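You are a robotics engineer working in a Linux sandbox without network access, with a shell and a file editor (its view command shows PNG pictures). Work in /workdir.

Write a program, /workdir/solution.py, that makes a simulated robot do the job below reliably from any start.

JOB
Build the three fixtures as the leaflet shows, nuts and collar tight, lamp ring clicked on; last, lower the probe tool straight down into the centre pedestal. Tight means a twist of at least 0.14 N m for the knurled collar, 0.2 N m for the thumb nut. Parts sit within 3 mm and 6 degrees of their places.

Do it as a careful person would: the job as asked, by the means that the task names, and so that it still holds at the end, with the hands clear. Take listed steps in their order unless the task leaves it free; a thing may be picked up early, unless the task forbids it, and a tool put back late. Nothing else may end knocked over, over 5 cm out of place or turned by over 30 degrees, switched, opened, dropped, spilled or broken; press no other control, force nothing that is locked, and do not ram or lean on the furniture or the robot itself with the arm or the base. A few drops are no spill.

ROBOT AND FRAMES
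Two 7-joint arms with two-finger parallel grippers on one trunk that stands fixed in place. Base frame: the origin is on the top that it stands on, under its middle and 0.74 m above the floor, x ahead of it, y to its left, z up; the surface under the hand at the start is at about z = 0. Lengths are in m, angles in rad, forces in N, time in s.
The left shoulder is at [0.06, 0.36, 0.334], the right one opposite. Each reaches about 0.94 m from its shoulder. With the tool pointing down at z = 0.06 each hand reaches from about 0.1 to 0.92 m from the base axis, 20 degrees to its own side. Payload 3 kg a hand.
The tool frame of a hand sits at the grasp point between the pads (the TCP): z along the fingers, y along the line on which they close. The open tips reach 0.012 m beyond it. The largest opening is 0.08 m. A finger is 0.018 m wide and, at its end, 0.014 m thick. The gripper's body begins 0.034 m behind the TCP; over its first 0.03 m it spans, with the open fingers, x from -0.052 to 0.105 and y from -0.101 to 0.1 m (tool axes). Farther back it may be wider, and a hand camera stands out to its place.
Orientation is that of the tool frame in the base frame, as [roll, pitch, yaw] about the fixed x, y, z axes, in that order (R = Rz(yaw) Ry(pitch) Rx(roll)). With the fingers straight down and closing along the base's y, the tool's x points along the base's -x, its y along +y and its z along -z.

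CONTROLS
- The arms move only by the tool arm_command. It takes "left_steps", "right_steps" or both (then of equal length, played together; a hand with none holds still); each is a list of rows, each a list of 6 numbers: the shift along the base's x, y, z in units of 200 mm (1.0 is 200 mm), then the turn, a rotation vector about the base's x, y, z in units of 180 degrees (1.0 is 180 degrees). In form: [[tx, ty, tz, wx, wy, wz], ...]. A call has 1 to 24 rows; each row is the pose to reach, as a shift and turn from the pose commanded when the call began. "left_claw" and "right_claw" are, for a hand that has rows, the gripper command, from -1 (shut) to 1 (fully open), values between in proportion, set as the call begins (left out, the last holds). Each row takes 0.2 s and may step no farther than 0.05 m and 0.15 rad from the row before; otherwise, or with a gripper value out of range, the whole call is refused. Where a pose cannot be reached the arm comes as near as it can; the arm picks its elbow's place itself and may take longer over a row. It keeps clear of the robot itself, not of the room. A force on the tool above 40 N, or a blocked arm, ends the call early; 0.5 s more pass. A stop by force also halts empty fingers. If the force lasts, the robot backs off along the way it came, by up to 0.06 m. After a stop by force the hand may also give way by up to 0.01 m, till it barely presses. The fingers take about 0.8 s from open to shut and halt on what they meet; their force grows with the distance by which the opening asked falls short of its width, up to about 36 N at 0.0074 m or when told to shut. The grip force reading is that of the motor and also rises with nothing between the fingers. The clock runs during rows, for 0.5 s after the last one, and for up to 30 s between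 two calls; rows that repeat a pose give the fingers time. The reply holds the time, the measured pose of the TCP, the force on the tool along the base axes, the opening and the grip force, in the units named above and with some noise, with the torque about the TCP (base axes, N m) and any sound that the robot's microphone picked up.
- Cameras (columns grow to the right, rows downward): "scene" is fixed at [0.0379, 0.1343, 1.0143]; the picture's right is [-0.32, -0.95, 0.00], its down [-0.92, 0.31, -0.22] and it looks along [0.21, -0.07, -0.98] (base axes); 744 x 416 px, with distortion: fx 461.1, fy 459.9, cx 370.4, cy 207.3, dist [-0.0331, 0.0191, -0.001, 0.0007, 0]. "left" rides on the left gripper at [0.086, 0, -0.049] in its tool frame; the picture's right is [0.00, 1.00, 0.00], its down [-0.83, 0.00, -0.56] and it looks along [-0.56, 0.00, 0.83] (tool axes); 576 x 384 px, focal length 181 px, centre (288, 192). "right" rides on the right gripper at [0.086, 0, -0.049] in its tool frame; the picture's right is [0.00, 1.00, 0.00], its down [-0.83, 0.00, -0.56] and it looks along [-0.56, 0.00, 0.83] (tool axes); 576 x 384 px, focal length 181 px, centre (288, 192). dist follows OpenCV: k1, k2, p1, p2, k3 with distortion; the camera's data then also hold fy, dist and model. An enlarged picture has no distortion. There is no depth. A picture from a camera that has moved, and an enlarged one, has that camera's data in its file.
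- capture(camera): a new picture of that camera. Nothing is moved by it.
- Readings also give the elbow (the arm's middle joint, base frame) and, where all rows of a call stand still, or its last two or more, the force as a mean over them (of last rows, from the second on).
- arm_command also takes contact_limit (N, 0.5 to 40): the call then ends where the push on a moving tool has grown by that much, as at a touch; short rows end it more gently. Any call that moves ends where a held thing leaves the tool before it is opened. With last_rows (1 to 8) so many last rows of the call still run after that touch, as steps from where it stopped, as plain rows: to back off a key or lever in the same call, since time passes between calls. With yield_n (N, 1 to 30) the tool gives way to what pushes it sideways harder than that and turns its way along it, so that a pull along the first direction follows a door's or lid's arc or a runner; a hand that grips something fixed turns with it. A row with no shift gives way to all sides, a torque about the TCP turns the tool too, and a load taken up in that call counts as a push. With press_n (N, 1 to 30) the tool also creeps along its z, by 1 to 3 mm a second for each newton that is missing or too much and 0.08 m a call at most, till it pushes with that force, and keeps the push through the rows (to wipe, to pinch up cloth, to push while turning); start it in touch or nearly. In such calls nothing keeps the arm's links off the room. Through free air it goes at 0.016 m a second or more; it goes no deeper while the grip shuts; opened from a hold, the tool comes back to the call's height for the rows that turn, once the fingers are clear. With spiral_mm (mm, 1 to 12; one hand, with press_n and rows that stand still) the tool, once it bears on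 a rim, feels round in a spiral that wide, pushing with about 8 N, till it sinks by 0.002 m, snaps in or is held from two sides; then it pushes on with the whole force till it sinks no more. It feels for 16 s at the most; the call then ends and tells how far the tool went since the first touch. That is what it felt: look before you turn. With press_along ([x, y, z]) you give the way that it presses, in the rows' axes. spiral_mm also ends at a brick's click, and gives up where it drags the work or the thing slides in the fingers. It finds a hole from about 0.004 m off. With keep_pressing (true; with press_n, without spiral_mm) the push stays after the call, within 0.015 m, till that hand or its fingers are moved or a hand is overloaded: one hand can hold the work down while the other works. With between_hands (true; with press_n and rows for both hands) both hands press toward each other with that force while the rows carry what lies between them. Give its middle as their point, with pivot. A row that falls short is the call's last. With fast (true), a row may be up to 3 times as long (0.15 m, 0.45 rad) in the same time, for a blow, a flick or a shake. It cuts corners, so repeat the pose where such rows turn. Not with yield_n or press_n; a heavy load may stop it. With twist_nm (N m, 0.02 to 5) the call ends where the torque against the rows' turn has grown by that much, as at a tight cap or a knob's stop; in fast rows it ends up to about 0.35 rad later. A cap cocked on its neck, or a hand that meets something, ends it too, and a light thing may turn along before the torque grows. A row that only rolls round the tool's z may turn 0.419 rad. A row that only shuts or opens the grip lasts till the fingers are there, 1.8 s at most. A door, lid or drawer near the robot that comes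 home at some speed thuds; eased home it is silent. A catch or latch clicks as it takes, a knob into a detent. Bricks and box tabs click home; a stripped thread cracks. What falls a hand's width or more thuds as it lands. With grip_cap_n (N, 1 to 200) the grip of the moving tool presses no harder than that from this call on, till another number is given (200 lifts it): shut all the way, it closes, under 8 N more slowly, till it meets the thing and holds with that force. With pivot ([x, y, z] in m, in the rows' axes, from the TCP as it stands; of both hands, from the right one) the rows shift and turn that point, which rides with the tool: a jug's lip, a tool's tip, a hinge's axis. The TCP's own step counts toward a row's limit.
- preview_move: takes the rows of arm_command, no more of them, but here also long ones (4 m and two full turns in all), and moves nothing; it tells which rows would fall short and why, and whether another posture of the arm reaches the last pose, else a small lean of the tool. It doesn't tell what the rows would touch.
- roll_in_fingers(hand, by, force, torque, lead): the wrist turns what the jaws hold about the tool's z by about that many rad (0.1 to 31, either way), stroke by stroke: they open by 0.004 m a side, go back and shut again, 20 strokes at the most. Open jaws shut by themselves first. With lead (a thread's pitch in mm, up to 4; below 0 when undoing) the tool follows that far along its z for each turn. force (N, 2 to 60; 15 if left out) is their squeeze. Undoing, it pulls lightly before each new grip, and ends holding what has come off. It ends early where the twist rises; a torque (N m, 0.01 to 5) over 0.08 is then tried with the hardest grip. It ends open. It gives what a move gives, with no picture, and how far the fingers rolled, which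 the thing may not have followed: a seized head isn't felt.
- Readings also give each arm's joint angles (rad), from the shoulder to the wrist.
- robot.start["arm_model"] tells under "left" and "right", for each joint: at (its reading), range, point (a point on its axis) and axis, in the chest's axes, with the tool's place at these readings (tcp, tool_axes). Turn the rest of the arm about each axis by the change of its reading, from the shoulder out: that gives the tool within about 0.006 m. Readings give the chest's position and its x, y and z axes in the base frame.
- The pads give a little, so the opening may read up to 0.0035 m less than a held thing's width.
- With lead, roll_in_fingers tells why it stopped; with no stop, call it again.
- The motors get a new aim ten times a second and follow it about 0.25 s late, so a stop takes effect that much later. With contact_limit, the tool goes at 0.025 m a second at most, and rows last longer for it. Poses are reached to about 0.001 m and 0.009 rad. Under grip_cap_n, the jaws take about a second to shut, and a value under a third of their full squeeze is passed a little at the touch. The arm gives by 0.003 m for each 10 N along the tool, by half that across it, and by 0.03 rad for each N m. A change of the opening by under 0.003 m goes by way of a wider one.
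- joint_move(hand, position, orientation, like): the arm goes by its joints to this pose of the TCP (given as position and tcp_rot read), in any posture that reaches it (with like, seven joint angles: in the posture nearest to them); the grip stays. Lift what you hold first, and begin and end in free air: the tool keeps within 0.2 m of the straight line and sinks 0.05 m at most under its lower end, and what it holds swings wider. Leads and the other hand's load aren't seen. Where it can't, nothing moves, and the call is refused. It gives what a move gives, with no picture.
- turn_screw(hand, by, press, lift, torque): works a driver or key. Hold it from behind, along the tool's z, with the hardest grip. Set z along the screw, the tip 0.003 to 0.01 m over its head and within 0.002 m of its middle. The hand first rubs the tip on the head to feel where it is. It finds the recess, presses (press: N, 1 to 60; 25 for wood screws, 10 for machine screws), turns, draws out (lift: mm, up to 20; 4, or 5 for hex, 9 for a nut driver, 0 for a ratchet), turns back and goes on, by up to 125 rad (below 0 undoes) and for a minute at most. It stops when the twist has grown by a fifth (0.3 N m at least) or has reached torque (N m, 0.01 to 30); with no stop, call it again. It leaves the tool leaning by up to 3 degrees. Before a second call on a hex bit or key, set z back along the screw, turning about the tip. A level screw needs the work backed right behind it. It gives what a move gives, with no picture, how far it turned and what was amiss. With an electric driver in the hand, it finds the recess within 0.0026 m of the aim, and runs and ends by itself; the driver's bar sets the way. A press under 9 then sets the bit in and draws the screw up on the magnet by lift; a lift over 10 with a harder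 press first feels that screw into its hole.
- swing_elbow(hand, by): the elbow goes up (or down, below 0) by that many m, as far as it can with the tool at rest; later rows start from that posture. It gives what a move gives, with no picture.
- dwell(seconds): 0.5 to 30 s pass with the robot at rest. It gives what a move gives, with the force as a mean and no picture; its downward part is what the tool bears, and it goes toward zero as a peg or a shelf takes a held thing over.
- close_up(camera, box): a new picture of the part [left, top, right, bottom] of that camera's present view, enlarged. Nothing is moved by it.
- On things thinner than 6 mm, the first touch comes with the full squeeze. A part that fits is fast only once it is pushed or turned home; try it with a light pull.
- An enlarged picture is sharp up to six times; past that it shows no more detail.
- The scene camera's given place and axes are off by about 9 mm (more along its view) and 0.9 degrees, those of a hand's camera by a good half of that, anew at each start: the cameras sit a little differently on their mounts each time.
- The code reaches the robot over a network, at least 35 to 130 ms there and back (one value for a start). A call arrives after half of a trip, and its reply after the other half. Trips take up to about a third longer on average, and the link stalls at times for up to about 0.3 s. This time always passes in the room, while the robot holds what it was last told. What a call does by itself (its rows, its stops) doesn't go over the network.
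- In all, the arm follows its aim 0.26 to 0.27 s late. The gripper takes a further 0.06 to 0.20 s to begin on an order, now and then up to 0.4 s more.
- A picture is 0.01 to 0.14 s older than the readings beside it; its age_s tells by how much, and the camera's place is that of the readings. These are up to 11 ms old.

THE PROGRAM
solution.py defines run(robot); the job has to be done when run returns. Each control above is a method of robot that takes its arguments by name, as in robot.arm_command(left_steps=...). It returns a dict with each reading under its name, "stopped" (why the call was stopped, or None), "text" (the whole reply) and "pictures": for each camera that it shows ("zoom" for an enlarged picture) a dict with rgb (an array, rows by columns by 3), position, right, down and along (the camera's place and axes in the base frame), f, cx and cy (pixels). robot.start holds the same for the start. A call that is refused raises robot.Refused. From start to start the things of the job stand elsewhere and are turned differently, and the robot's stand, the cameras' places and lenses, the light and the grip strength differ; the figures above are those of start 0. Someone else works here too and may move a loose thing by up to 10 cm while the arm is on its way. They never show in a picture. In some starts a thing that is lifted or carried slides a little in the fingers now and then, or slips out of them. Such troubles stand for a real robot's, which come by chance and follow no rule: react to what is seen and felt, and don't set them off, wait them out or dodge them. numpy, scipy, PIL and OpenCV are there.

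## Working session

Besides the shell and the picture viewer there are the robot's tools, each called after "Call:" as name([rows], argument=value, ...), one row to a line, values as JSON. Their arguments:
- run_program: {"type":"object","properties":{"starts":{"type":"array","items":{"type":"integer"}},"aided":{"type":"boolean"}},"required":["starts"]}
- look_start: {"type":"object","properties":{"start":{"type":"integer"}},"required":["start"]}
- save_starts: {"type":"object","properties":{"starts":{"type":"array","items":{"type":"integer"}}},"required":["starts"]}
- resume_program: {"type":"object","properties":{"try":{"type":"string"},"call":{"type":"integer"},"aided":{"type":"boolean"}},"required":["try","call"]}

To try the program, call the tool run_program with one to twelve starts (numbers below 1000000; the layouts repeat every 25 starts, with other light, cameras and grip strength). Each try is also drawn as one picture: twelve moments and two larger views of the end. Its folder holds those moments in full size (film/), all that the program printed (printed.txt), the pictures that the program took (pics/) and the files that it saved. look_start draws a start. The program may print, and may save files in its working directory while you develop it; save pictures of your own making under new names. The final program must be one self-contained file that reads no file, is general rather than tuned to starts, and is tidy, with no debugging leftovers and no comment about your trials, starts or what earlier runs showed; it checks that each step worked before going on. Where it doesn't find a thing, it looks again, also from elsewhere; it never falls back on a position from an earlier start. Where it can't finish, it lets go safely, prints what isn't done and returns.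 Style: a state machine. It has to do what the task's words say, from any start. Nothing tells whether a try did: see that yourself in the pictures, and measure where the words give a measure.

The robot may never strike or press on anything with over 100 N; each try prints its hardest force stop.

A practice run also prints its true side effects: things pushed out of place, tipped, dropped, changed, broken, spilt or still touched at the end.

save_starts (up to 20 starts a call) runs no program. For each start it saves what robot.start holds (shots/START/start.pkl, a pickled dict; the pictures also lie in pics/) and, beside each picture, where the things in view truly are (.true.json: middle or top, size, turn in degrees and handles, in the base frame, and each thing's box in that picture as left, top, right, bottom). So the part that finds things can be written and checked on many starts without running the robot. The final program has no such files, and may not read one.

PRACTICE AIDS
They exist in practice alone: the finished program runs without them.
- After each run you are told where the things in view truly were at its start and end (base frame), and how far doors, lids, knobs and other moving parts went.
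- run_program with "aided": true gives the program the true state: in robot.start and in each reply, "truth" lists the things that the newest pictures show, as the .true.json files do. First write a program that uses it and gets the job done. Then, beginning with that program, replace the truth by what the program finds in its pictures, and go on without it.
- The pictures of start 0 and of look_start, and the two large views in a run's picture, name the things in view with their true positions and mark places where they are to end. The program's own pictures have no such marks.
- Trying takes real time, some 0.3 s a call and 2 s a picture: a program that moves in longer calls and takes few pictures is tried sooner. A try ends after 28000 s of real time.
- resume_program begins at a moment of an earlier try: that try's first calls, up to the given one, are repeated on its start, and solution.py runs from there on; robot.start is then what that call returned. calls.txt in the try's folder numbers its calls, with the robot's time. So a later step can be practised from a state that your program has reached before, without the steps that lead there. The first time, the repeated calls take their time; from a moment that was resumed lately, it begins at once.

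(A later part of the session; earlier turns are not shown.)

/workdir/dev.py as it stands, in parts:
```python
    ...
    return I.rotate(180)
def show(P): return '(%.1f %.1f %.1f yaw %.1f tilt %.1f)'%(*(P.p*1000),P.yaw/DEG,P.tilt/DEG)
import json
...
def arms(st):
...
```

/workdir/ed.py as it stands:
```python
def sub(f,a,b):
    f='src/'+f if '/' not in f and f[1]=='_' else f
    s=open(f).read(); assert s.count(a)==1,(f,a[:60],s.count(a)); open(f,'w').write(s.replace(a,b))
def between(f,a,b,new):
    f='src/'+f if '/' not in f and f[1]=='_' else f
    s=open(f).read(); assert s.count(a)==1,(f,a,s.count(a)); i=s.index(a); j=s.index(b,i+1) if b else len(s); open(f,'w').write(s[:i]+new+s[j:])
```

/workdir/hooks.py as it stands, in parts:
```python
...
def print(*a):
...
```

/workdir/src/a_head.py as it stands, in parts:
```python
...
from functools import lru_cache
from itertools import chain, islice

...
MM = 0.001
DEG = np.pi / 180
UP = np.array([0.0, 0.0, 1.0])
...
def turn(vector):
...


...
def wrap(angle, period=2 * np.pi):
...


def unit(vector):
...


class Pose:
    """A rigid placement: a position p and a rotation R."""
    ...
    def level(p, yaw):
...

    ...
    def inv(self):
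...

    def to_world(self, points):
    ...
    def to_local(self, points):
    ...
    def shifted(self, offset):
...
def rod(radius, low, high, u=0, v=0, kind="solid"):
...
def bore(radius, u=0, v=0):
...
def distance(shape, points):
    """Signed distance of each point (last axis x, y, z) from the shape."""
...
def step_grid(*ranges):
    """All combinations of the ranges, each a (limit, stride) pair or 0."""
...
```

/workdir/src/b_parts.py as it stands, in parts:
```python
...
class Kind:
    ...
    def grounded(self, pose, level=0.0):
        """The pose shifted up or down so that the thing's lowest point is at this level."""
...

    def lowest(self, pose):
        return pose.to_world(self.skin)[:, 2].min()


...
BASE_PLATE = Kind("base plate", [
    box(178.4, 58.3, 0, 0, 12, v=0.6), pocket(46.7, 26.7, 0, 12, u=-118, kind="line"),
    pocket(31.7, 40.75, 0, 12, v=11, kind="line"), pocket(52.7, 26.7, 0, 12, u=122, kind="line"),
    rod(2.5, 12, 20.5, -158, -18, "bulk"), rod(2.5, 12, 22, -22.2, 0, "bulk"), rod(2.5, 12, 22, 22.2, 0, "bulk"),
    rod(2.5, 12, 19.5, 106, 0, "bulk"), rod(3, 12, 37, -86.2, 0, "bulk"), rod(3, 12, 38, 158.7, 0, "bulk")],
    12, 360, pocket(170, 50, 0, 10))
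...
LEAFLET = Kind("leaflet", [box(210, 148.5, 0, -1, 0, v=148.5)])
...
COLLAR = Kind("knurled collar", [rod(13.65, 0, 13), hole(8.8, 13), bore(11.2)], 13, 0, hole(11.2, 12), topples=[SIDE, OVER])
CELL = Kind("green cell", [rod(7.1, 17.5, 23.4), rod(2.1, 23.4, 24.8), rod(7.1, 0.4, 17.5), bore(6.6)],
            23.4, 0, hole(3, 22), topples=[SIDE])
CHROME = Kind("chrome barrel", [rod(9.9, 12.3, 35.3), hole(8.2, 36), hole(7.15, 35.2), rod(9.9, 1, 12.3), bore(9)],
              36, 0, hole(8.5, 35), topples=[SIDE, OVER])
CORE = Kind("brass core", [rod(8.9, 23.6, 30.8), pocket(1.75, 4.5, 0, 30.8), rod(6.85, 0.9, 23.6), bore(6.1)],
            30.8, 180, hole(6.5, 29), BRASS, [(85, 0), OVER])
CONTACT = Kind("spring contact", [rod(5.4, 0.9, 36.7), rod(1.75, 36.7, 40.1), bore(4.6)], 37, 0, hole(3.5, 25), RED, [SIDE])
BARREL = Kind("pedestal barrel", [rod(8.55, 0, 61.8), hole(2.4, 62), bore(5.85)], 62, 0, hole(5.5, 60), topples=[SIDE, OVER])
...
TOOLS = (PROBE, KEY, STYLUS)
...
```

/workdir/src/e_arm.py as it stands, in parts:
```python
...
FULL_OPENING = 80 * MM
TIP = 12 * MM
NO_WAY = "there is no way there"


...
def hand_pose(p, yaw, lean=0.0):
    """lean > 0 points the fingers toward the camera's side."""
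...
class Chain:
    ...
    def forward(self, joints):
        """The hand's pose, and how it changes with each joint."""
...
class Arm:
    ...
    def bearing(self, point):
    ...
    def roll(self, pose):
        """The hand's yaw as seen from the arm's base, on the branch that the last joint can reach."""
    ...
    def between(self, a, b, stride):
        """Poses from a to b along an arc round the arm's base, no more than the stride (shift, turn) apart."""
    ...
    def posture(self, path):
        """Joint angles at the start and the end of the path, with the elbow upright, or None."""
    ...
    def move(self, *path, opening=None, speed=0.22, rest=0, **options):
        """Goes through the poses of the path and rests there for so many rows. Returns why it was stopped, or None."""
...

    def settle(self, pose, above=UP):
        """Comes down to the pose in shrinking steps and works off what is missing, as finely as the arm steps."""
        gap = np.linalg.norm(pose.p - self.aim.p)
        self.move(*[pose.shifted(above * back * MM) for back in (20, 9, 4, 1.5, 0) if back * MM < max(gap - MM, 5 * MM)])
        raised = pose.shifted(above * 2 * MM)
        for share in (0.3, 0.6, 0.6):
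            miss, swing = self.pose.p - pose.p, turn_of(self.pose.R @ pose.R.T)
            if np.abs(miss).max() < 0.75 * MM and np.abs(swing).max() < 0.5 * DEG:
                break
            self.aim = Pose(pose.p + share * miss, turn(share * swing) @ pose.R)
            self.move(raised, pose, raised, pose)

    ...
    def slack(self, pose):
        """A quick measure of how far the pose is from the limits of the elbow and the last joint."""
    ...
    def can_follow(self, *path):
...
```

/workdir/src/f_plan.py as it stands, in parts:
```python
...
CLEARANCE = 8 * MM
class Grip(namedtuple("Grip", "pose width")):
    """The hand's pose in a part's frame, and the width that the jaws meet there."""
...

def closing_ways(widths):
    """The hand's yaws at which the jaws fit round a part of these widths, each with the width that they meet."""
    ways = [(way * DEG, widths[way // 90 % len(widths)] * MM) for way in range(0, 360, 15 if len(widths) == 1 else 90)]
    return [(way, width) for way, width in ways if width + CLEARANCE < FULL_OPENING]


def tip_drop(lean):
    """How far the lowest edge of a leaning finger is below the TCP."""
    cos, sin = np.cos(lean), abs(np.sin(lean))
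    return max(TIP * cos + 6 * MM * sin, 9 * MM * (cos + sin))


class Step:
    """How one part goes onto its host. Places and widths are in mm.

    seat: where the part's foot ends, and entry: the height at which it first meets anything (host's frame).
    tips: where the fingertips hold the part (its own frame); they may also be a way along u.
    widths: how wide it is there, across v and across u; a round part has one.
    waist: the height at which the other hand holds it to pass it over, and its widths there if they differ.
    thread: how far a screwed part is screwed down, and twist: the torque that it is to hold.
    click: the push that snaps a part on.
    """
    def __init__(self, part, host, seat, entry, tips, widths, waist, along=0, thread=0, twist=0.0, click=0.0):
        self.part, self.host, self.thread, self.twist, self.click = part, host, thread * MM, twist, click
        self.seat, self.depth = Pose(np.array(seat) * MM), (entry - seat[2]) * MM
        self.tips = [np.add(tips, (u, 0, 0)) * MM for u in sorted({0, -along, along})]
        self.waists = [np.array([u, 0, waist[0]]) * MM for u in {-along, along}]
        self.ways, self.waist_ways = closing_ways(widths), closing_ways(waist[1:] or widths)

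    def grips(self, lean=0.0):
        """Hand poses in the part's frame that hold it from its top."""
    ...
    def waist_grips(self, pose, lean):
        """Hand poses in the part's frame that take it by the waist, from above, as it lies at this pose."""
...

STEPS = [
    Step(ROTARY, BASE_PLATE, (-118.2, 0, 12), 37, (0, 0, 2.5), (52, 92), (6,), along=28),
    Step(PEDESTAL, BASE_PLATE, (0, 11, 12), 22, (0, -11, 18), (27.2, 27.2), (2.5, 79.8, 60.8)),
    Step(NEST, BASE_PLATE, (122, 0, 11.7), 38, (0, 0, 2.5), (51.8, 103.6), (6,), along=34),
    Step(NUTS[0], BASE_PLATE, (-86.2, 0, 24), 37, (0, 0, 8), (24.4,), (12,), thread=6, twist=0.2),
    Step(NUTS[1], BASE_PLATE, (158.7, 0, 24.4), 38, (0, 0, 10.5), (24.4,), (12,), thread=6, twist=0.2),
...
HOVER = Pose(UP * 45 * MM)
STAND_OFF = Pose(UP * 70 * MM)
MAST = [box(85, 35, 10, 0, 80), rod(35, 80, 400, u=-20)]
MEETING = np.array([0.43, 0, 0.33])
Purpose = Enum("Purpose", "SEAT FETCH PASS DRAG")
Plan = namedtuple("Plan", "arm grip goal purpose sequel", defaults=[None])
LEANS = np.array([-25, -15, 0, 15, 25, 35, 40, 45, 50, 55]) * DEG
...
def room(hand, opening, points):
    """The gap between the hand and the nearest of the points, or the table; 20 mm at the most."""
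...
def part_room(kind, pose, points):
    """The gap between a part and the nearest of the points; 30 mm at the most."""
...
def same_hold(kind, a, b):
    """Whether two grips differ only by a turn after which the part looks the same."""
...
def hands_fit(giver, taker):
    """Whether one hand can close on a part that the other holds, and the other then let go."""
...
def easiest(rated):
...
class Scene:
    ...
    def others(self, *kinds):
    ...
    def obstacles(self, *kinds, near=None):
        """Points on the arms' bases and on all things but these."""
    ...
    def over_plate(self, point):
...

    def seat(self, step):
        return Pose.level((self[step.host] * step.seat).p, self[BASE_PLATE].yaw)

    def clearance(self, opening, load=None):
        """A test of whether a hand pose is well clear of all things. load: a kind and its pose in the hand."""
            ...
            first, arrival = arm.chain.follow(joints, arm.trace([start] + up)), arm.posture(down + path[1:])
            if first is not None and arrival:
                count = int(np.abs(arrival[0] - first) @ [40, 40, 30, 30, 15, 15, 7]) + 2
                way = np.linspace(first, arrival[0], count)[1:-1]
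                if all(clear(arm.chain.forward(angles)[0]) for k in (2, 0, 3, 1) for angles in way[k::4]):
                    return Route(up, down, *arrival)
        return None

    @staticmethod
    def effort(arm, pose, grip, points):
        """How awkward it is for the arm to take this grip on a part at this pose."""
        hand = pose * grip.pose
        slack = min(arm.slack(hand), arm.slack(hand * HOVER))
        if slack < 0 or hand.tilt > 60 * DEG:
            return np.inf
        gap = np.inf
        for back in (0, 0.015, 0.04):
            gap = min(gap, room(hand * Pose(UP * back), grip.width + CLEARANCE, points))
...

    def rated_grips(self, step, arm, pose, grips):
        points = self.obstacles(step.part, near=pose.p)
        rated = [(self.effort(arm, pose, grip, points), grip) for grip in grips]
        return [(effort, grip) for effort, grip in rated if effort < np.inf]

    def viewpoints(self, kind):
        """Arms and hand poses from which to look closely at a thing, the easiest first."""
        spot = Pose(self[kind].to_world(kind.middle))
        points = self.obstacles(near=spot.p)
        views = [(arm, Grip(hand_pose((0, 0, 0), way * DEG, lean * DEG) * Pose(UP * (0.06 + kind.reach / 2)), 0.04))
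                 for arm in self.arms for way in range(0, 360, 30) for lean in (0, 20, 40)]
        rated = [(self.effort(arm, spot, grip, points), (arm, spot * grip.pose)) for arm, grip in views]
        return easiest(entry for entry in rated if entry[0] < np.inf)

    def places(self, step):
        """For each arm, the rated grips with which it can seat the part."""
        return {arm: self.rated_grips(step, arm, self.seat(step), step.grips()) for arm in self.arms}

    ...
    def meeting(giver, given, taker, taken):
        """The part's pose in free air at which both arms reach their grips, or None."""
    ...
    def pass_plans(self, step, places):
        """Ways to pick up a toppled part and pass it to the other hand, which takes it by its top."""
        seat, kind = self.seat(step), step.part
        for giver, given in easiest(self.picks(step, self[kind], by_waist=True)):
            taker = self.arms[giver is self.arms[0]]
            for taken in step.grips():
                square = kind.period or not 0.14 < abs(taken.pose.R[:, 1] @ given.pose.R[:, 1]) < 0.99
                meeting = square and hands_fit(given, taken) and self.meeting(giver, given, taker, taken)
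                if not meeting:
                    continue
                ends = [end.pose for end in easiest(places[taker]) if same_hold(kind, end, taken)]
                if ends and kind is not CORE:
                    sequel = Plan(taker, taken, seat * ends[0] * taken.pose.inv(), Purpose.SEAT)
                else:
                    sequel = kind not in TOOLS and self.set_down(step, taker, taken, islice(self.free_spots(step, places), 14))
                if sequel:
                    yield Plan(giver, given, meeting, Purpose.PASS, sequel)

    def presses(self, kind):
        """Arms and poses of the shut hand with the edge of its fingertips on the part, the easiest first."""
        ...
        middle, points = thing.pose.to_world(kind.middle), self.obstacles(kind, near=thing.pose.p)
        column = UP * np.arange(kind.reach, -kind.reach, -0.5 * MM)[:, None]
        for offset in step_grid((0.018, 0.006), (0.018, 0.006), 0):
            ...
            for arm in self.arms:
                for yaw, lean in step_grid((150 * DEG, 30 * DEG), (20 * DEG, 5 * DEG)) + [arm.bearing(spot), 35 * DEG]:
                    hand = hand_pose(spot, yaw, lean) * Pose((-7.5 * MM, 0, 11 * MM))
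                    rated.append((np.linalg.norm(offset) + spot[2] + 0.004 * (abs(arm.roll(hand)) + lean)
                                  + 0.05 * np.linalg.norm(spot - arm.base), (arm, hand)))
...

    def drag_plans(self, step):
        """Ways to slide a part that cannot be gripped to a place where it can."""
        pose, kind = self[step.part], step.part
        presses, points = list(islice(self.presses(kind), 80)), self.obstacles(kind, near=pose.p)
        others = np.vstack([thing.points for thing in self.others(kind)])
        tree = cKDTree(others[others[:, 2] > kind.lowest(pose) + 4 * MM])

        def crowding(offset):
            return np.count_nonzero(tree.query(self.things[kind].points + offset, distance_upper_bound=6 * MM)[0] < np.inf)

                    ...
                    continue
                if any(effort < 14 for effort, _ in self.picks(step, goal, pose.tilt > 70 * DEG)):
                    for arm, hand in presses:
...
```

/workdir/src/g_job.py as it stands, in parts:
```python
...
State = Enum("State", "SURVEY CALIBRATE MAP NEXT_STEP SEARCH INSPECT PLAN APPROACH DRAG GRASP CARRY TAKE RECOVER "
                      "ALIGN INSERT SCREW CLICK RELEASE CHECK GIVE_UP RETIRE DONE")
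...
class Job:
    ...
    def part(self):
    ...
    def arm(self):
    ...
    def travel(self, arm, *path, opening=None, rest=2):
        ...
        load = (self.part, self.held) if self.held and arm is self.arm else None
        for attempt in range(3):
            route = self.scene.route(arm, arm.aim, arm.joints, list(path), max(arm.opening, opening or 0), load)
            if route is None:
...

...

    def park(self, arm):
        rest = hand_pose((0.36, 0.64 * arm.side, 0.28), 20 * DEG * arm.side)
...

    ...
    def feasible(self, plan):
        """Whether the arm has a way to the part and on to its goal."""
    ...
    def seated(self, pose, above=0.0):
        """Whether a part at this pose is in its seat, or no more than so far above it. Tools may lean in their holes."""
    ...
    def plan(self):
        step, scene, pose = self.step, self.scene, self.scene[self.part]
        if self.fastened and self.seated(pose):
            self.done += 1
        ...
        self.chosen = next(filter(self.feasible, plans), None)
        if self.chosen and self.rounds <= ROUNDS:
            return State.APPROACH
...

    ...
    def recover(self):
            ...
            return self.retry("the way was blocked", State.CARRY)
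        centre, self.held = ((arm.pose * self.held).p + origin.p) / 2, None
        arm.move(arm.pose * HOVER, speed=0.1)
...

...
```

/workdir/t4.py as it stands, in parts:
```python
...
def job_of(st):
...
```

```bash
cd /workdir && python3 - <<'EOF'
from ed import *
f='src/e_arm.py'
sub(f,'''    def settle(self, pose, above=UP):''','''    def glide(self, goal, joints):
        """Takes the hand along the same way as swing, but gently. Returns why it was stopped, or None."""
        way = [self.chain.forward(angles)[0] for angles in np.linspace(self.joints, joints, 80)]
        poses = [self.aim]
        for pose, following in zip(way, way[1:]):
            if len(self.between(poses[-1], following, (GENTLE * 0.2, 0.14))) > 1:
                poses.append(pose)
        return self.move(*poses[1:], goal, speed=GENTLE)

    def settle(self, pose, above=UP):''')
sub(f,'''TIP = 12 * MM
''','''TIP = 12 * MM
GENTLE = 0.09
''')
f='src/g_job.py'
between(f,'        for attempt in range(3):\n            route = self.scene.route','    def park(self','''        for cross in (arm.glide, arm.swing) if load else (arm.swing, arm.glide):
            route = self.scene.route(arm, arm.aim, arm.joints, list(path), max(arm.opening, opening or 0), load)
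            if route is None:
                break
            stopped = np.linalg.norm(route.up[-1].p - arm.aim.p) > 2 * MM and arm.move(*route.up, speed=0.12)
            stopped = stopped or cross(route.down[0], route.joints_over)
            if not stopped and (len(path) == 1 or arm.can_follow(*route.down[1:], *path[1:])):
                return arm.move(*route.down[1:], opening=opening, rest=rest)
            if stopped and stopped != NO_WAY:
                return stopped
        return NO_WAY

''')
sub(f,"centre, self.held = ((arm.pose * self.held).p + origin.p) / 2, None","centre, self.held = (arm.pose * self.held).p, None")
f='src/f_plan.py'
sub(f,'''MEETING = np.array([0.43, 0, 0.33])
''','''# Where the hands can meet, the lowest places first, and how far their wrists then lean away from the robot.
MEETINGS = [Pose((x, y, z), turn([0, pitch * DEG, 0])) for z in (0.06, 0.09, 0.13, 0.17, 0.24, 0.33)
            for x, y, pitch in ((0.19, 0, 40), (0.19, 0, 60), (0.19, 0, 85), (0.42, 0, 0), (0.42, -0.06, -20), (0.35, 0, 15))]
''')
between(f,'    @staticmethod\n    def meeting(','            for taken in step.grips():','''    def meeting(self, kind, holds, places):
        """The part's pose at the first of the places where both arms reach their grips, or None. holds: (arm, grip) twice."""
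        (giver, given), (taker, taken) = holds
        half = np.arccos(np.clip(given.pose.R[:, 2] @ taken.pose.R[:, 2], -1, 1)) / 2
        slant, wanted = turn([-taker.side * half, 0, 0]), turn([-giver.side * half, 0, 0])[:, 2]
        stances = [Pose((0, 0, 0), slant @ turn(UP * roll * DEG)) * taken.pose.inv() for roll in range(0, 360, 15)]
        stances = easiest((-wanted @ (pose * given.pose).R[:, 2], pose) for pose in stances if wanted @ (pose * given.pose).R[:, 2] > 0.93)
        clear = {arm: self.clearance(grip.width + CLEARANCE, (kind, grip.pose.inv())) for arm, grip in holds}
        for pose in (place * stance for place in places for stance in stances):
            paths = {arm: [pose * grip.pose * STAND_OFF, pose * grip.pose] for arm, grip in holds}
            if (all(arm.slack(hand) > 0 and clear[arm](hand) for arm, path in paths.items() for hand in path)
                    and all(arm.posture(path) for arm, path in paths.items())):
                return pose
        return None

    def pass_plans(self, step, places):
        """Ways to pick up a toppled part and pass it to the other hand, which takes it by its top, the lowest first."""
        seat, kind = self.seat(step), step.part
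        picks = easiest(self.picks(step, self[kind], by_waist=True))
        for meetings, (giver, given) in product((MEETINGS[:12], MEETINGS[12:24], MEETINGS[24:]), picks):
            taker = self.arms[giver is self.arms[0]]
''')
sub(f,"self.meeting(giver, given, taker, taken)","self.meeting(kind, ((giver, given), (taker, taken)), meetings)")
sub('src/a_head.py','import chain, islice','import chain, islice, product')
EOF
cat > t8.py <<'EOF'
"""coverage of the planner for dropped parts: random rest poses"""
from t4 import *
cv2.setNumThreads(1)
def scene_at(st,done):
    job=job_of(st); sc=job.scene
    for step in STEPS[:done]: sc[step.part]=Pose.level((sc[step.host]*step.seat).p,-90*DEG)
    job.done=done; job.fastened=False
    for a in job.arms:
        rest=hand_pose((0.36,0.64*a.side,0.28),20*DEG*a.side); a.aim=rest; job.link.readings=dict(job.link.readings); job.link.readings[a.hand+'_joint angles']=a.posture([rest])[0]
    return job
def solve(job):
    sc,step=job.scene,job.step; s=''; job.rounds=0
    for k in range(4):
        pose=sc[step.part]; t=time.time(); r=job.plan(); p=job.chosen; t=time.time()-t
        if r is not State.APPROACH: return s+' FAIL %.0fs'%t
        s+=' %s-%s%.0f'%(p.purpose.name.lower(),p.arm.hand[0],(pose*p.grip.pose).tilt/DEG)+(' %.0fs'%t if t>5 else '')
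        if p.purpose is Purpose.PASS: s+='@%.0f,%.0f'%tuple((p.goal*p.sequel.grip.pose).p[::2]*1000); p=p.sequel
        if p.purpose is Purpose.SEAT: return s
        sc[step.part]=p.goal
    return s+' LOOP'
if __name__=='__main__':
    rng=np.random.default_rng(int(sys.argv[1]))
    for n in range(int(sys.argv[2])):
        done=int(rng.integers(18)); st=int(rng.integers(12)); job=scene_at(st,done); sc=job.scene; kind=job.part
        a,b=sc[kind].p,sc.seat(job.step).p
        k=int(rng.integers(len(kind.toppled)+1)); rest=(kind.toppled+[Pose()])[k]
        for tries in range(200):
            xy=a+(b-a)*rng.uniform(0,1)+rng.normal(0,0.04,3); xy[2]=0
            pose=Pose.level(xy,rng.uniform(-np.pi,np.pi))*rest
            pts=pose.to_world(kind.skin)
            if sc.over_plate(pose.to_world(kind.middle)): pose=pose.shifted(UP*0.012); pts=pts+UP*0.012
            if all(distance(t.kind.shape,t.pose.to_local(pts)).min()>-0.3*MM for t in sc.others(kind,LEAFLET)) and sc[LEAFLET].to_local(pts)[:,2].min()>0: break
        sc[kind]=pose
        print(n,st,kind.name,show(Pose(pose.to_world(kind.middle),pose.R)),solve(job),flush=True)
EOF
(timeout 280 python3 t8.py 1 30 > /tmp/a.txt 2>&1 & timeout 280 python3 t8.py 2 30 > /tmp/b.txt 2>&1; wait); cat /tmp/a.txt /tmp/b.txt | sed -E 's/\.[0-9]//g; s/yaw /y/; s/tilt /t/'
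```

```text
0 6 blue ring (129 296 4 y118 t0)  FAIL 2s
1 3 probe tool (203 -129 6 y-80 t80)  drag-r25 drag-r25 drag-r25 drag-r30 LOOP
2 1 lamp ring (431 110 11 y40 t90)  drag-l15 drag-l15 pass-r45@420,130
3 9 probe tool (296 -85 44 y3 t0)  drag-r15 seat-r0
4 6 knurled collar (366 306 6 y-111 t0)  seat-l0
5 6 lamp ring (319 183 4 y79 t0)  fetch-r25 5s seat-r0
6 10 brass core (264 9 27 y-47 t0)  seat-l0
7 1 chrome barrel (367 216 9 y169 t90)  FAIL 2s
8 3 reader housing (218 -262 7 y22 t0)  fetch-r35 seat-r0
9 1 lamp ring (337 250 4 y0 t180)  pass-l25 26s@420,130
10 6 steel plate (261 244 2 y164 t0)  seat-r0
11 3 lamp ring (329 323 4 y-86 t0)  seat-r0
12 3 pedestal barrel (467 116 31 y-167 t0)  seat-l0
13 0 chrome barrel (325 144 17 y0 t180)  pass-l0 185s@350,170
14 2 first thumb nut (343 258 8 y0 t180)  pass-r0 20s@420,170
0 3 key tool (368 44 22 y33 t90)  drag-l15 drag-l15 pass-r45@420,130
1 1 chrome barrel (369 166 18 y-98 t0)  fetch-l15 seat-l0
2 8 pedestal block (191 -440 19 y-175 t0)  drag-r45 fetch-r40 seat-l0
3 0 spring contact (366 209 5 y-19 t90)  drag-l30 drag-l35 drag-l15 drag-l15 LOOP
4 3 second thumb nut (360 -198 24 y22 t90)  drag-r15 pass-r45@420,130
5 11 rotary base (137 216 8 y145 t0)  fetch-r25 seat-l0
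6 10 stylus tool (361 -302 10 y-88 t90)  drag-l15 drag-r20 drag-r20 drag-r20 LOOP
7 0 reader housing (369 -272 7 y-75 t0)  drag-l20 9s fetch-l0 seat-r0
8 1 spring contact (264 22 32 y-91 t0)  seat-r0
9 5 rotary base (216 184 8 y31 t0)  seat-r0
10 7 spring contact (350 3 17 y24 t90)  drag-l15 drag-r15 drag-r15 drag-r15 LOOP
11 0 knurled collar (225 82 6 y-86 t0)  seat-r0
12 5 green cell (397 55 7 y77 t90)  drag-l20 drag-l25 drag-r25 drag-l25 LOOP
13 2 chrome barrel (362 285 9 y41 t90)  FAIL 1s
14 3 stylus tool (417 -329 10 y44 t90)  drag-r35 drag-r15 pass-r45@420,170
15 2 probe tool (405 -177 6 y155 t80)  FAIL 2s
16 4 second thumb nut (243 -470 8 y-87 t0)  fetch-r25 seat-l0
17 11 pedestal barrel (324 167 8 y-71 t90)  drag-l15 drag-l15 drag-l15 drag-l15 LOOP
18 0 chrome barrel (357 241 18 y141 t0)  seat-l0
19 0 lamp ring (368 -2 23 y75 t90)  drag-l15 drag-l30 drag-r25 drag-r45 LOOP
20 4 nest base (203 -325 6 y0 t180)  pass-r35@420,90 seat-l0
21 11 blue ring (311 259 14 y-43 t90)  drag-l15 drag-l15 drag-l15 drag-l15 LOOP
22 4 first thumb nut (343 240 8 y19 t0)  seat-r0
23 8 lamp ring (333 176 4 y0 t180)  pass-r25 9s@350,170
24 4 blue ring (262 285 4 y-16 t0)  seat-r0
25 8 pedestal barrel (420 35 8 y6 t90)  FAIL 4s
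26 4 knurled collar (272 -24 25 y-106 t90)  drag-r30 drag-l15 drag-r15 pass-r45 5s@420,130
27 2 probe tool (398 -132 32 y0 t180)  pass-r0 8s@420,170
28 1 blue ring (170 196 4 y-9 t0)  seat-r0
29 5 spring contact (440 97 5 y-171 t90)  FAIL 2s
```

```bash
cd /workdir && grep -n "def glide\|def meeting\|def sidestep\|MEETINGS" src/*.py | cut -c1-120 && cat > t9.py <<'EOF'
from t8 import *
from collections import Counter
def case(st,name,xyz,yaw,k):
    done=[s.part.name for s in STEPS].index(name); job=scene_at(st,done); kind=job.part
    rest=(kind.toppled+[Pose()])[k]; pose=Pose.level((xyz[0]*MM,xyz[1]*MM,xyz[2]*MM),yaw*DEG)*rest
    job.scene[kind]=pose; return job
if __name__=='__main__':
  for c in ((7,'spring contact',(350,3,12),24,0),(7,'spring contact',(200,0,0),24,0),(0,'lamp ring',(200,0,0),75,0),(11,'blue ring',(200,0,0),-43,0),(5,'green cell',(200,0,0),77,0),(11,'pedestal barrel',(200,0,0),-71,0),(6,'stylus tool',(200,0,0),-88,0),(1,'chrome barrel',(200,0,0),169,0)):
    job=case(*c); sc=job.scene; step=job.step; kind=job.part; t=time.time()
    picks=easiest(sc.picks(step,sc[kind],True)); C=Counter(); t1=time.time()-t
    for giver,given in picks:
        taker=job.arms[giver is job.arms[0]]
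        for taken in step.grips():
            if not(kind.period or not 0.14 < abs(taken.pose.R[:, 1] @ given.pose.R[:, 1]) < 0.99): continue
            if not hands_fit(given,taken): C['nofit']+=1; continue
            m=sc.meeting(kind,((giver,given),(taker,taken)),MEETINGS)
            key='%.0f'%(np.arccos(given.pose.R[:,2]@taken.pose.R[:,2])/DEG)
            if not m: C['nomeet'+key]+=1; continue
            ok=job.feasible(Plan(giver,given,m,Purpose.PASS))
            C[('ok' if ok else 'noroute')+key+'@%.0f,%.0f'%tuple((m*taken.pose).p[::2]*1000)]+=1
    print(c[1],len(picks),dict(C),'%.1f %.1f'%(t1,time.time()-t),flush=True)
EOF
timeout 500 python3 t9.py
```

```text
src/e_arm.py:191:    def glide(self, goal, joints):
src/f_plan.py:91:MEETINGS = [Pose((x, y, z), turn([0, pitch * DEG, 0])) for z in (0.06, 0.09, 0.13, 0.17, 0.24, 0.33)
src/f_plan.py:285:    def meeting(self, kind, holds, places):
src/f_plan.py:304:        for meetings, (giver, given) in product((MEETINGS[:12], MEETINGS[12:24], MEETINGS[24:]), picks
spring contact 0 {} 0.0 0.0
spring contact 0 {} 0.0 0.0
lamp ring 0 {} 0.0 0.0
blue ring 0 {} 0.0 0.0
green cell 0 {} 0.0 0.0
pedestal barrel 0 {} 0.0 0.0
stylus tool 0 {} 0.0 0.0
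chrome barrel 4 {'nomeet125': 4, 'nofit': 8, 'nomeet130': 4} 0.0 0.7
```

```bash
cd /workdir && cat > t10.py <<'EOF'
from t9 import *
job=case(7,'spring contact',(200,0,0),24,0); sc=job.scene; step=job.step; kind=job.part; pose=sc[kind]
pts=sc.obstacles(kind,near=pose.p)
for lean in LEANS:
    for g in step.waist_grips(pose,lean):
        h=pose*g.pose
        print('%.0f gt%.0f'%(lean/DEG,g.pose.tilt/DEG),show(h),['%.0f'%(a.slack(h)*1000) for a in job.arms],'room %.1f table %.1f'%(room(h,g.width+CLEARANCE,pts)*1000,room(h,g.width+CLEARANCE,pts[:0])*1000),[a.posture([h*HOVER,h]) is not None for a in job.arms])
EOF
python3 t10.py
```

```text
-25 gt65 (195.9 9.2 14.6 yaw 114.0 tilt 25.0) ['40', '72'] room 2.3 table 12.1 [True, True]
-25 gt115 (195.9 9.2 14.6 yaw -66.0 tilt 25.0) ['48', '-42'] room -3.9 table 12.1 [False, True]
-15 gt75 (195.9 9.2 14.3 yaw 114.0 tilt 15.0) ['40', '81'] room 3.1 table 16.5 [True, True]
-15 gt105 (195.9 9.2 14.3 yaw -66.0 tilt 15.0) ['56', '-42'] room 2.5 table 16.5 [True, True]
0 gt90 (195.9 9.2 13.2 yaw 114.0 tilt 0.0) ['40', '105'] room 6.6 table 18.2 [True, True]
0 gt90 (195.9 9.2 13.2 yaw -66.0 tilt 0.0) ['89', '-42'] room 6.6 table 18.2 [True, True]
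15 gt105 (195.9 9.2 14.3 yaw 114.0 tilt 15.0) ['40', '141'] room 2.5 table 16.5 [True, True]
15 gt75 (195.9 9.2 14.3 yaw -66.0 tilt 15.0) ['137', '-42'] room 3.1 table 16.5 [True, True]
25 gt115 (195.9 9.2 14.6 yaw 114.0 tilt 25.0) ['40', '157'] room -3.9 table 14.7 [False, True]
25 gt65 (195.9 9.2 14.6 yaw -66.0 tilt 25.0) ['155', '-42'] room 2.3 table 14.7 [True, True]
35 gt125 (195.9 9.2 14.5 yaw 114.0 tilt 35.0) ['40', '141'] room -6.3 table 12.5 [False, True]
35 gt55 (195.9 9.2 14.5 yaw -66.0 tilt 35.0) ['135', '-42'] room 2.0 table 12.5 [True, True]
40 gt130 (195.9 9.2 14.2 yaw 114.0 tilt 40.0) ['40', '133'] room -6.3 table 10.1 [False, True]
40 gt50 (195.9 9.2 14.2 yaw -66.0 tilt 40.0) ['126', '-42'] room 2.0 table 10.1 [True, True]
45 gt135 (195.9 9.2 13.9 yaw 114.0 tilt 45.0) ['40', '125'] room -6.3 table 4.0 [False, True]
45 gt45 (195.9 9.2 13.9 yaw -66.0 tilt 45.0) ['116', '-42'] room 2.0 table 4.0 [True, True]
50 gt140 (195.9 9.2 13.9 yaw 114.0 tilt 50.0) ['40', '116'] room -6.3 table -1.7 [False, True]
50 gt40 (195.9 9.2 13.9 yaw -66.0 tilt 50.0) ['106', '-42'] room -3.5 table -1.7 [True, True]
55 gt145 (195.9 9.2 13.7 yaw 114.0 tilt 55.0) ['40', '108'] room -7.3 table -7.3 [False, True]
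55 gt35 (195.9 9.2 13.7 yaw -66.0 tilt 55.0) ['97', '-42'] room -10.2 table -7.3 [True, True]
```

```bash
cd /workdir && cp -r src src_032 && python3 - <<'EOF'
from ed import *
f='src/b_parts.py'
sub(f,'''    def lowest(self, pose):''','''    def at_rest(self, pose):
        """The thing let down to lie still in the nearest way that it can, with its middle over the origin."""
        ups = [turn(UP * yaw) @ rest.R[2] for rest in [Pose()] + self.toppled for yaw in np.arange(0, 2 * np.pi, self.period or DEG)]
        up = pose.R @ max(ups, key=lambda up: up @ pose.R[2])
        R = turn(np.cross(up, UP) / np.sinc(np.arccos(min(up[2], 1)) / np.pi)) @ pose.R
        return self.grounded(Pose(-R @ self.middle, R))

    def lowest(self, pose):''')
sub(f,"rod(7.1, 0.4, 17.5), bore(6.6)]","rod(7.1, 0, 17.5), bore(6.6)]")
sub(f,"rod(9.9, 1, 12.3), bore(9)],","rod(9.9, 1, 12.3), bore(9),\n                                rod(8.7, 0, 1, kind=\"bulk\")],")
sub(f,"rod(6.85, 0.9, 23.6), bore(6.1)],\n            30.8,","rod(6.85, 0.9, 23.6), bore(6.1),\n                           rod(5.8, 0, 1, kind=\"bulk\")], 30.8,")
sub(f,"bore(4.6)], 37,","bore(4.6), rod(4.3, 0, 1, kind=\"bulk\")],\n               37,")
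f='src/f_plan.py'
between(f,'def closing_ways','def tip_drop','''def closing_ways(widths):
    """The hand's yaws at which the jaws fit round a part of these widths, each with the width that they meet."""
    ways = [(way * DEG, widths[way // 90 % len(widths)] * MM) for way in range(0, 360, 15 if len(widths) == 1 else 90)]
    return [(way, width) for way, width in ways if width + CLEARANCE < FULL_OPENING]


''')
between(f,'        self.waists = [np.array','STEPS = [','''        self.ways = closing_ways(widths)
        self.waist = [Pinch(np.array([u, 0, waist[0]]) * MM, turn(UP * way)[:, 1], width, 0)
                      for u in {-along, along} for way, width in closing_ways(waist[1:] or widths)]
        self.neck = [Pinch(tips + UP * 7 * MM, turn(UP * way)[:, 1], width, 0) for tips in self.tips for way, width in self.ways]
        self.ends = [Pinch(part.middle, UP * way, part.height, aside * MM) for way in (1, -1) for aside in (0, -5, 5)
                     if part.size < 15 * MM]

    def grips(self, lean=0.0):
        """Hand poses in the part's frame that hold it from its top."""
        return [Grip(hand_pose(tips + UP * tip_drop(lean), way, lean), width) for tips in self.tips for way, width in self.ways]

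    def grips_from_above(self, pose, pinches, lean):
        """Hand poses in the part's frame that make these pinches on it as it lies at this pose."""
        floor, grips = self.part.lowest(pose) + 1.2 * MM, []
        for pinch in pinches:
            across, point = pose.R @ pinch.across, pose.to_world(pinch.point)
            if abs(across[2]) < (0.4 if self.part.period or abs(pose.R[2, 2]) > 0.5 or pinch.across[2] else 0.14):
                along = unit(np.cross(across, UP))
                depth = min(7 * MM, point[2] - floor - abs(across[2]) * (pinch.width / 2 + 18 * MM))
                hand = hand_pose((pinch.aside, 0, tip_drop(lean) - depth), 0, lean)
                if depth > 0:
                    grips.append(Grip(pose.inv() * Pose(point, np.c_[along, across, np.cross(along, across)]) * hand, pinch.width))
        return grips


''')
sub(f,'''class Step:
''','''# Where the jaws can meet a part (its own frame): the point between them, the line on which they close,
# the width there, and how far to the side of that point the pads may be.
Pinch = namedtuple("Pinch", "point across width aside")


class Step:
''')
between(f,'    def rated_grips(self','    def viewpoints','')
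between(f,'    def places(self, step)','    def presses(self','''
class Planner:
    """The ways to get a step's part from where it lies toward its seat."""

    def __init__(self, scene, step):
        self.scene, self.step, self.kind = scene, step, step.part
        self.pose, self.seat = scene[step.part], scene.seat(step)
        self.places = {arm: self.rated(arm, self.seat, step.grips()) for arm in scene.arms}
        self.meetings = {}

    def plans(self):
        return chain(self.assemblies(self.pose), self.passes(), self.fetches(), self.drags())

    def rated(self, arm, pose, grips):
        """Those of the grips that the arm can take on the part at this pose, each with its effort."""
        points = self.scene.obstacles(self.kind, near=pose.p)
        rated = [(self.scene.effort(arm, pose, grip, points), grip) for grip in grips]
        return [(effort, grip) for effort, grip in rated if effort < np.inf]

    def picks(self, pose, passable=False):
        """Rated pairs of an arm and a grip, upright or leaning, that take the part at this pose."""
        step, kind = self.step, self.kind
        for lean in LEANS:
            if passable:
                grips = [grip for grip in step.grips_from_above(pose, step.waist, lean) if grip.pose.tilt > 85 * DEG]
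            else:
                grips = step.grips_from_above(pose, step.waist + step.neck + step.ends, lean) if pose.tilt > 5 * DEG else []
                grips += step.grips(lean) if pose.tilt < 50 * DEG else []
            for arm in self.scene.arms:
                for effort, grip in self.rated(arm, pose, grips):
                    if room(grip.pose.shifted(UP), grip.width + CLEARANCE, kind.skin + UP) > MM:
                        yield effort + ((pose * grip.pose).tilt / (20 * DEG)) ** 2, (arm, grip)

    def seating(self, arm, grip, yaw):
        """The effort and the plan by which the arm seats the part that it holds, its hand turning from this yaw; or None."""
        ends = [(effort + 0.2 * abs(wrap((self.seat * end.pose).yaw - yaw)), end.pose)
                for effort, end in self.places[arm] if same_hold(self.kind, end, grip)]
        effort, end = min(ends, key=lambda rated: rated[0], default=(0, None))
        return end and (effort, Plan(arm, grip, self.seat * end * grip.pose.inv(), Purpose.SEAT))

    def assemblies(self, pose):
        """Ways to take the part from this pose straight to its seat, the easiest first."""
        plans = []
        for arm in self.scene.arms:
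            for effort, grip in self.rated(arm, pose, self.step.grips()) if self.places[arm] else ():
                seating = self.seating(arm, grip, (pose * grip.pose).yaw)
                plans += [(effort + seating[0], seating[1])] if seating else []
        return easiest(plans)

    def free_spots(self, rest):
        """Places on the table from which the part, lying in this way, can go on; the nearest first."""
        scene, kind, upright = self.scene, self.kind, rest.tilt < DEG
        spots = step_grid((0.15, 0.025), (0.475, 0.025), 0) + [0.29, 0, 0]
        spots = spots[cKDTree(scene.obstacles(kind)[:, :2]).query(spots[:, :2])[0] > min(kind.reach, 0.03) + 0.022]
        yaws = [scene[BASE_PLATE].yaw - rest.yaw] if upright else np.array([0, 1, -1, 2, -2, 3, -3, 4]) * np.pi / 4
        for spot in spots[np.argsort(np.linalg.norm(spots - self.pose.p, axis=1))]:
            for goal in (Pose.level(spot, yaw) * rest for yaw in yaws):
                if (min(np.linalg.norm(spot - arm.base) for arm in scene.arms) > 0.335
                        and part_room(kind, goal, scene.obstacles(kind, near=spot)) > 18 * MM
                        and (self.assemblies(goal) if upright else any(
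                            effort < 14 and any(self.hand_overs(arm, grip, MEETINGS)) for effort, (arm, grip) in self.picks(goal, True)))):
                    yield goal

    def set_down(self, arm, grip, spots):
        """A plan to put the held part on the first of the spots that suits the grip, or None."""
        for spot in spots:
            turns = [0.0]
            if not self.kind.period and spot.tilt < DEG:
                turns = self.pose.yaw - spot.yaw + arm.bearing(spot.p) - arm.bearing(self.pose.p) + np.array([0, 1, -1, 2]) * np.pi / 2
            for goal in (spot * Pose.level((0, 0, 0), yaw) for yaw in turns):
                if any(effort < 14 for effort, _ in self.rated(arm, goal, [grip])):
                    return Plan(arm, grip, goal, Purpose.FETCH)
        return None

    def fetches(self):
        """Ways to lift an awkward part to a free spot."""
        picks = easiest(self.picks(self.pose))
        spots = list(islice(self.free_spots(self.kind.at_rest(self.pose)), 20)) if picks else []
        yield from filter(None, (self.set_down(arm, grip, spots) for arm, grip in picks))

    def meeting(self, holds, places):
        """The part's pose at the first of the places where both arms reach their grips, or None. holds: (arm, grip) twice."""
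        (giver, given), (taker, taken) = holds
        half = np.arccos(np.clip(given.pose.R[:, 2] @ taken.pose.R[:, 2], -1, 1)) / 2
        slant, wanted = turn([-taker.side * half, 0, 0]), turn([-giver.side * half, 0, 0])[:, 2]
        stances = [Pose((0, 0, 0), slant @ turn(UP * roll * DEG)) * taken.pose.inv() for roll in range(0, 360, 30)]
        stances = easiest((-wanted @ (pose * given.pose).R[:, 2], pose) for pose in stances if wanted @ (pose * given.pose).R[:, 2] > 0.9)
        clear = {arm: self.scene.clearance(grip.width + CLEARANCE, (self.kind, grip.pose.inv())) for arm, grip in holds}
        for pose in (place * stance for place in places for stance in stances):
            paths = {arm: [pose * grip.pose * STAND_OFF, pose * grip.pose] for arm, grip in holds}
            hands = [(arm, hand) for arm, path in paths.items() for hand in path[::-1]]
            if (all(arm.slack(hand) > 0 for arm, hand in hands) and all(clear[arm](hand) for arm, hand in hands)
                    and all(arm.posture(path) for arm, path in paths.items())):
                return pose
        return None

    def hand_overs(self, giver, given, levels):
        """The other arm's grips on the top of the part that this arm holds, each with the part's pose as they meet."""
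        taker = self.scene.arms[giver is self.scene.arms[0]]
        for level, taken in product(levels, self.step.grips()):
            if self.kind.period or not 0.14 < abs(taken.pose.R[:, 1] @ given.pose.R[:, 1]) < 0.99:
                relation = given.pose.inv() * taken.pose
                key = giver, level, taken.width, *np.round(np.r_[relation.p / (2 * MM), relation.R.flat / np.array(0.1)])
                if key not in self.meetings:
                    pose = hands_fit(given, taken) and self.meeting(((giver, given), (taker, taken)), level)
                    self.meetings[key] = pose and pose * given.pose
                if self.meetings[key] and (self.kind not in TOOLS or self.seating(taker, taken, 0)):
                    yield taker, taken, self.meetings[key] * given.pose.inv()

    def passes(self):
        """Ways to pick up a toppled part and pass it to the other hand, which takes it by its top; the lowest first."""
        picks = easiest(self.picks(self.pose, passable=True))
        spots = list(islice(self.free_spots(Pose()), 20)) if picks else []
        for level, (giver, given) in product(MEETINGS, picks):
            for taker, taken, meeting in self.hand_overs(giver, given, [level]):
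                seating = self.kind is not CORE and self.seating(taker, taken, (meeting * taken.pose).yaw)
                sequel = seating[1] if seating else self.set_down(taker, taken, spots)
                if sequel:
                    yield Plan(giver, given, meeting, Purpose.PASS, sequel)

''')
between(f,'    def presses(self','        column = UP','''    def presses(self):
        """Arms and poses of the shut hand with the edge of its fingertips on the part, the easiest first."""
        kind, thing, rated = self.kind, self.scene.things[self.kind], []
        middle, points = thing.pose.to_world(kind.middle), self.scene.obstacles(kind, near=thing.pose.p)
''')
s=open(f).read(); i=s.index('    def presses(self'); h,t=s[:i],s[i:]
t=t.replace('for arm in self.arms','for arm in self.scene.arms').replace('def drag_plans(self, step)','def drags(self)').replace('pose, kind = self[step.part], step.part','scene, pose, kind = self.scene, self.pose, self.kind').replace('self.presses(kind)','self.presses()').replace('self.obstacles(kind, near=pose.p)','scene.obstacles(kind, near=pose.p)').replace('self.others(kind)','scene.others(kind)').replace('self.things[kind].points + offset','scene.things[kind].points + offset')
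t=t.replace('''                if any(effort < 14 for effort, _ in self.picks(step, goal, pose.tilt > 70 * DEG)):''','''                if any(effort < 14 for effort, _ in self.picks(scene.let_down(kind, goal))):''')
open(f,'w').write(h+t)
sub(f,'''    def seat(self, step):''','''    def let_down(self, kind, pose):
        """Where a thing at this pose comes to lie, on the table or on the base plate."""
        middle = pose.to_world(kind.middle)
        return kind.at_rest(pose).shifted(np.r_[middle[:2], BASE_PLATE.face * self.over_plate(middle)])

    def seat(self, step):''')
between(f,'MEETINGS = [','Purpose = ','''MEETINGS = [tuple(Pose((x, y, z), turn([0, pitch * DEG, 0])) for z in heights
                  for x, y, pitch in ((0.42, -0.04, 0), (0.4, 0, -20), (0.23, 0, 30), (0.35, 0, 10)))
            for heights in ((0.07, 0.1, 0.13), (0.16, 0.19), (0.24, 0.33))]
''')
f='src/g_job.py'
between(f,'''        step, scene, pose = self.step, self.scene, self.scene[self.part]
        if self.fastened and''','        if self.chosen and self.rounds','''        if self.fastened and self.seated(self.scene[self.part]):
            self.done += 1
            return State.NEXT_STEP
        self.rounds += 1
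        self.chosen = next(filter(self.feasible, Planner(self.scene, self.step).plans()), None)
''')
s=open('t8.py').read()
s=s.replace("sc[step.part]=p.goal\n    return s+' LOOP'","sc[step.part]=sc.let_down(step.part,p.goal) if p.purpose is Purpose.DRAG else p.goal\n    return s+' LOOP'")
s=s.replace("and sc[LEAFLET]","and cKDTree(sc.columns).query(pts)[0].min()>.008 and min(np.linalg.norm(pose.p-a.base) for a in job.arms)>.11 and sc[LEAFLET]")
s=s.replace("k=int(rng.integers(len(kind.toppled)+1))","k=int(rng.integers(len(kind.toppled)+(kind not in TOOLS and kind not in (BARREL,CONTACT))))")
open('t8.py','w').write(s)
EOF
cat > c8 <<'EOF'
(timeout ${3:-500} python3 t8.py $1 ${2:-30} > /tmp/a.txt 2>&1 & timeout ${3:-500} python3 t8.py $(($1+1)) ${2:-30} > /tmp/b.txt 2>&1; wait); cat /tmp/a.txt /tmp/b.txt | sed -E 's/\.[0-9]//g; s/yaw /y/; s/tilt /t/' > /tmp/c.txt; wc -l < /tmp/c.txt; grep -vE "\)  (fetch-[lr][0-9]+ )?seat-[lr]0$" /tmp/c.txt
EOF
chmod +x c8; ./c8 1
```

```text
60
1 9 probe tool (203 -129 9 y-80 t90)  pass-l0@420,100
2 1 lamp ring (431 110 11 y40 t90)  pass-l15@420,100
3 9 probe tool (380 -326 32 y0 t180)  drag-r15 pass-l0@420,130
4 10 lamp ring (245 253 11 y91 t90)  pass-r15@420,130
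5 0 green cell (388 46 7 y108 t90)  fetch-l15 pass-r0@350,100
6 2 steel plate (317 163 2 y0 t180)  pass-l0@420,160 seat-l0
7 1 pedestal block (301 -77 48 y15 t64)  drag-r15 drag-r15 drag-r15 drag-l15 LOOP
8 2 key tool (377 -253 30 y0 t180)  drag-r15 pass-l15@400,160
9 2 probe tool (410 -201 32 y0 t180)  pass-l0@420,130
10 4 green cell (444 279 7 y27 t90)  fetch-l0 pass-l0@420,100
12 8 probe tool (260 -105 18 y-137 t80)  drag-r40 fetch-r35 pass-r15@420,100
13 7 spring contact (467 155 5 y-167 t90)  FAIL 2s
14 0 steel plate (307 170 2 y0 t180)  pass-r0@350,160 seat-l0
15 7 spring contact (356 36 17 y167 t90)  fetch-l15 pass-r0@420,100
17 5 probe tool (423 -158 6 y168 t80)  drag-l20 fetch-l15 pass-l15 6s@420,240
19 6 key tool (337 -250 9 y-78 t82)  drag-r15 fetch-l0 pass-r15@350,130
20 9 brass core (450 122 15 y0 t180)  pass-l15 11s@420,130 seat-l0
21 5 lamp ring (286 327 4 y0 t180)  pass-l35@420,130
22 3 knurled collar (266 42 25 y-166 t90)  fetch-r25 pass-r15@420,100
24 1 blue ring (246 196 14 y-106 t90)  pass-r15@420,100
25 1 brass core (271 61 27 y0 t180)  pass-l15 14s@420,130 seat-l0
26 2 brass core (340 186 15 y0 t180)  pass-r15 22s@400,130 seat-l0
29 8 chrome barrel (329 146 9 y-100 t90)  fetch-l25 pass-l0@230,100
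0 3 key tool (368 44 22 y33 t90)  pass-l0@420,100
2 8 pedestal block (191 -440 19 y-175 t0)  drag-r45 fetch-r40 seat-l0
3 0 spring contact (366 209 5 y-19 t90)  drag-l30 fetch-l15 pass-l0@350,100
4 3 chrome barrel (362 230 9 y40 t90)  drag-l15 pass-l0@420,100
5 3 rotary base (103 133 8 y145 t0)  drag-l20 fetch-l40 seat-l0
6 11 stylus tool (327 -253 34 y0 t180)  pass-r35@400,130
7 3 pedestal block (312 -277 44 y16 t65)  drag-r35 FAIL 12s
8 7 pedestal barrel (423 124 30 y0 t180)  pass-l15 9s@420,130
9 5 first thumb nut (423 321 8 y0 t180)  pass-l25@420,130
10 7 reader housing (273 -319 7 y0 t180)  pass-l15@420,130 seat-r0
11 8 knurled collar (360 114 18 y0 t180)  pass-l15@420,130
12 7 stylus tool (287 -262 10 y-114 t90)  pass-l0@420,100
13 9 stylus tool (310 -400 7 y84 t82)  pass-l15@420,100
14 10 pedestal barrel (361 34 20 y-156 t90)  pass-r0@350,100
15 2 first thumb nut (338 364 12 y-2 t90)  pass-l25@350,100
16 1 steel plate (280 224 2 y0 t180)  pass-l25@420,130
17 5 steel plate (313 163 2 y-75 t0)  drag-l15 seat-r0
18 2 second thumb nut (256 -262 12 y-172 t90)  pass-l15@400,100 seat-l0
19 3 brass core (262 70 20 y8 t85)  fetch-l5 12s pass-l0@420,100 seat-l0
20 4 reader housing (353 -258 7 y0 t180)  drag-r35 8s pass-l35@420,130 seat-r0
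21 1 reader housing (243 -327 7 y0 t180)  pass-r35@420,130 seat-r0
22 0 brass core (259 96 20 y-6 t85)  fetch-r5 12s pass-l0@400,100 seat-l0
23 7 chrome barrel (436 278 17 y0 t180)  pass-l25 6s@420,130
24 8 spring contact (355 49 17 y133 t90)  fetch-r15 pass-r0@420,100
25 4 blue ring (244 134 14 y-133 t90)  fetch-l15 6s pass-r15@420,100
26 7 key tool (345 -275 9 y-91 t82)  drag-r15 fetch-l0 pass-l15@420,100
29 11 pedestal barrel (438 94 8 y107 t90)  pass-l0@420,100
```

```bash
cd /workdir && python3 - <<'EOF'
from ed import *
f='src/f_plan.py'
sub(f,'''        return chain(self.assemblies(self.pose), self.passes(), self.fetches(), self.drags())
''','''        yield from self.assemblies(self.pose)
        rest, picks = self.kind.at_rest(self.pose), easiest(self.picks(self.pose))
        stands = list(islice(self.free_spots(Pose()), 30)) if picks and self.kind not in TOOLS else []
        yield from self.fetches([(arm, grip) for arm, grip in picks if grip.pose.tilt < 60 * DEG], stands)
        if picks and rest.tilt > DEG:
            yield from self.passes(stands)
            yield from self.fetches(picks, list(islice(self.free_spots(rest), 20)))
        yield from self.drags()
''')
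sub(f,'''        yaws = [scene[BASE_PLATE].yaw - rest.yaw] if upright else np.array([0, 1, -1, 2, -2, 3, -3, 4]) * np.pi / 4
''','''        yaws = np.array([0, 2, -2, 4, 1, -1, 3, -3]) * np.pi / 4
        if upright:
            yaws = scene[BASE_PLATE].yaw + yaws[:4 if kind.period else 1]
''')
between(f,'    def fetches(self)','    def meeting(self','''    def fetches(self, picks, spots):
        """Ways to lift an awkward part to a free spot."""
        return filter(None, (self.set_down(arm, grip, spots) for arm, grip in picks))

''')
sub(f,'def passes(self):','def passes(self, stands):')
sub(f,'''        picks = easiest(self.picks(self.pose, passable=True))
        spots = list(islice(self.free_spots(Pose()), 20)) if picks else []
        for level, (giver, given) in product(MEETINGS, picks):''','''        for level, (giver, given) in product(MEETINGS, easiest(self.picks(self.pose, passable=True))):''')
sub(f,"self.set_down(taker, taken, spots)","self.set_down(taker, taken, stands)")
sub(f,'''                for yaw, lean in step_grid((150 * DEG, 30 * DEG), (20 * DEG, 5 * DEG)) + [arm.bearing(spot), 35 * DEG]:
                    hand = hand_pose(spot, yaw, lean) * Pose((-7.5 * MM, 0, 11 * MM))
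                    rated.append((np.linalg.norm(offset) + spot[2] + 0.004 * (abs(arm.roll(hand)) + lean)''','''                for yaw, lean in product(arm.bearing(spot) + np.arange(-180, 180, 30) * DEG, LEANS[LEANS != 0]):
                    hand = hand_pose(spot, yaw, lean) * Pose((-7.5 * MM * np.sign(lean), 0, 11 * MM))
                    rated.append((np.linalg.norm(offset) + spot[2] + 0.004 * (abs(arm.roll(hand)) + abs(lean))''')
EOF
./c8 3 45 | grep -E "^[0-9]+$|FAIL|LOOP|[0-9][0-9]s|pedestal block|drag.*drag|Error|File"
```

```text
90
5 0 probe tool (362 -163 18 y10 t80)  FAIL 3s
17 2 pedestal block (290 -274 36 y84 t64)  drag-r25 FAIL 3s
24 4 pedestal block (317 -137 48 y-138 t64)  drag-r15 12s drag-r15 drag-r15 drag-r15 LOOP
35 0 knurled collar (300 305 6 y0 t180)  pass-l25 11s@420,160
44 8 second thumb nut (391 -323 8 y0 t180)  drag-l45 19s pass-l25 8s@400,130 seat-l0
6 4 pedestal barrel (341 -86 42 y0 t180)  pass-r15 13s@400,130
7 7 pedestal barrel (349 76 42 y0 t180)  pass-l15 13s@420,130
24 10 key tool (387 -262 30 y0 t180)  FAIL 1s
29 9 knurled collar (379 105 13 y-110 t90)  drag-l15 fetch-l0 12s pass-l15 7s@420,100
31 7 pedestal barrel (352 10 42 y0 t180)  pass-l15 12s@420,130
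42 4 pedestal block (304 -191 48 y78 t64)  drag-r15 drag-r15 drag-r15 drag-r25 6s LOOP
```

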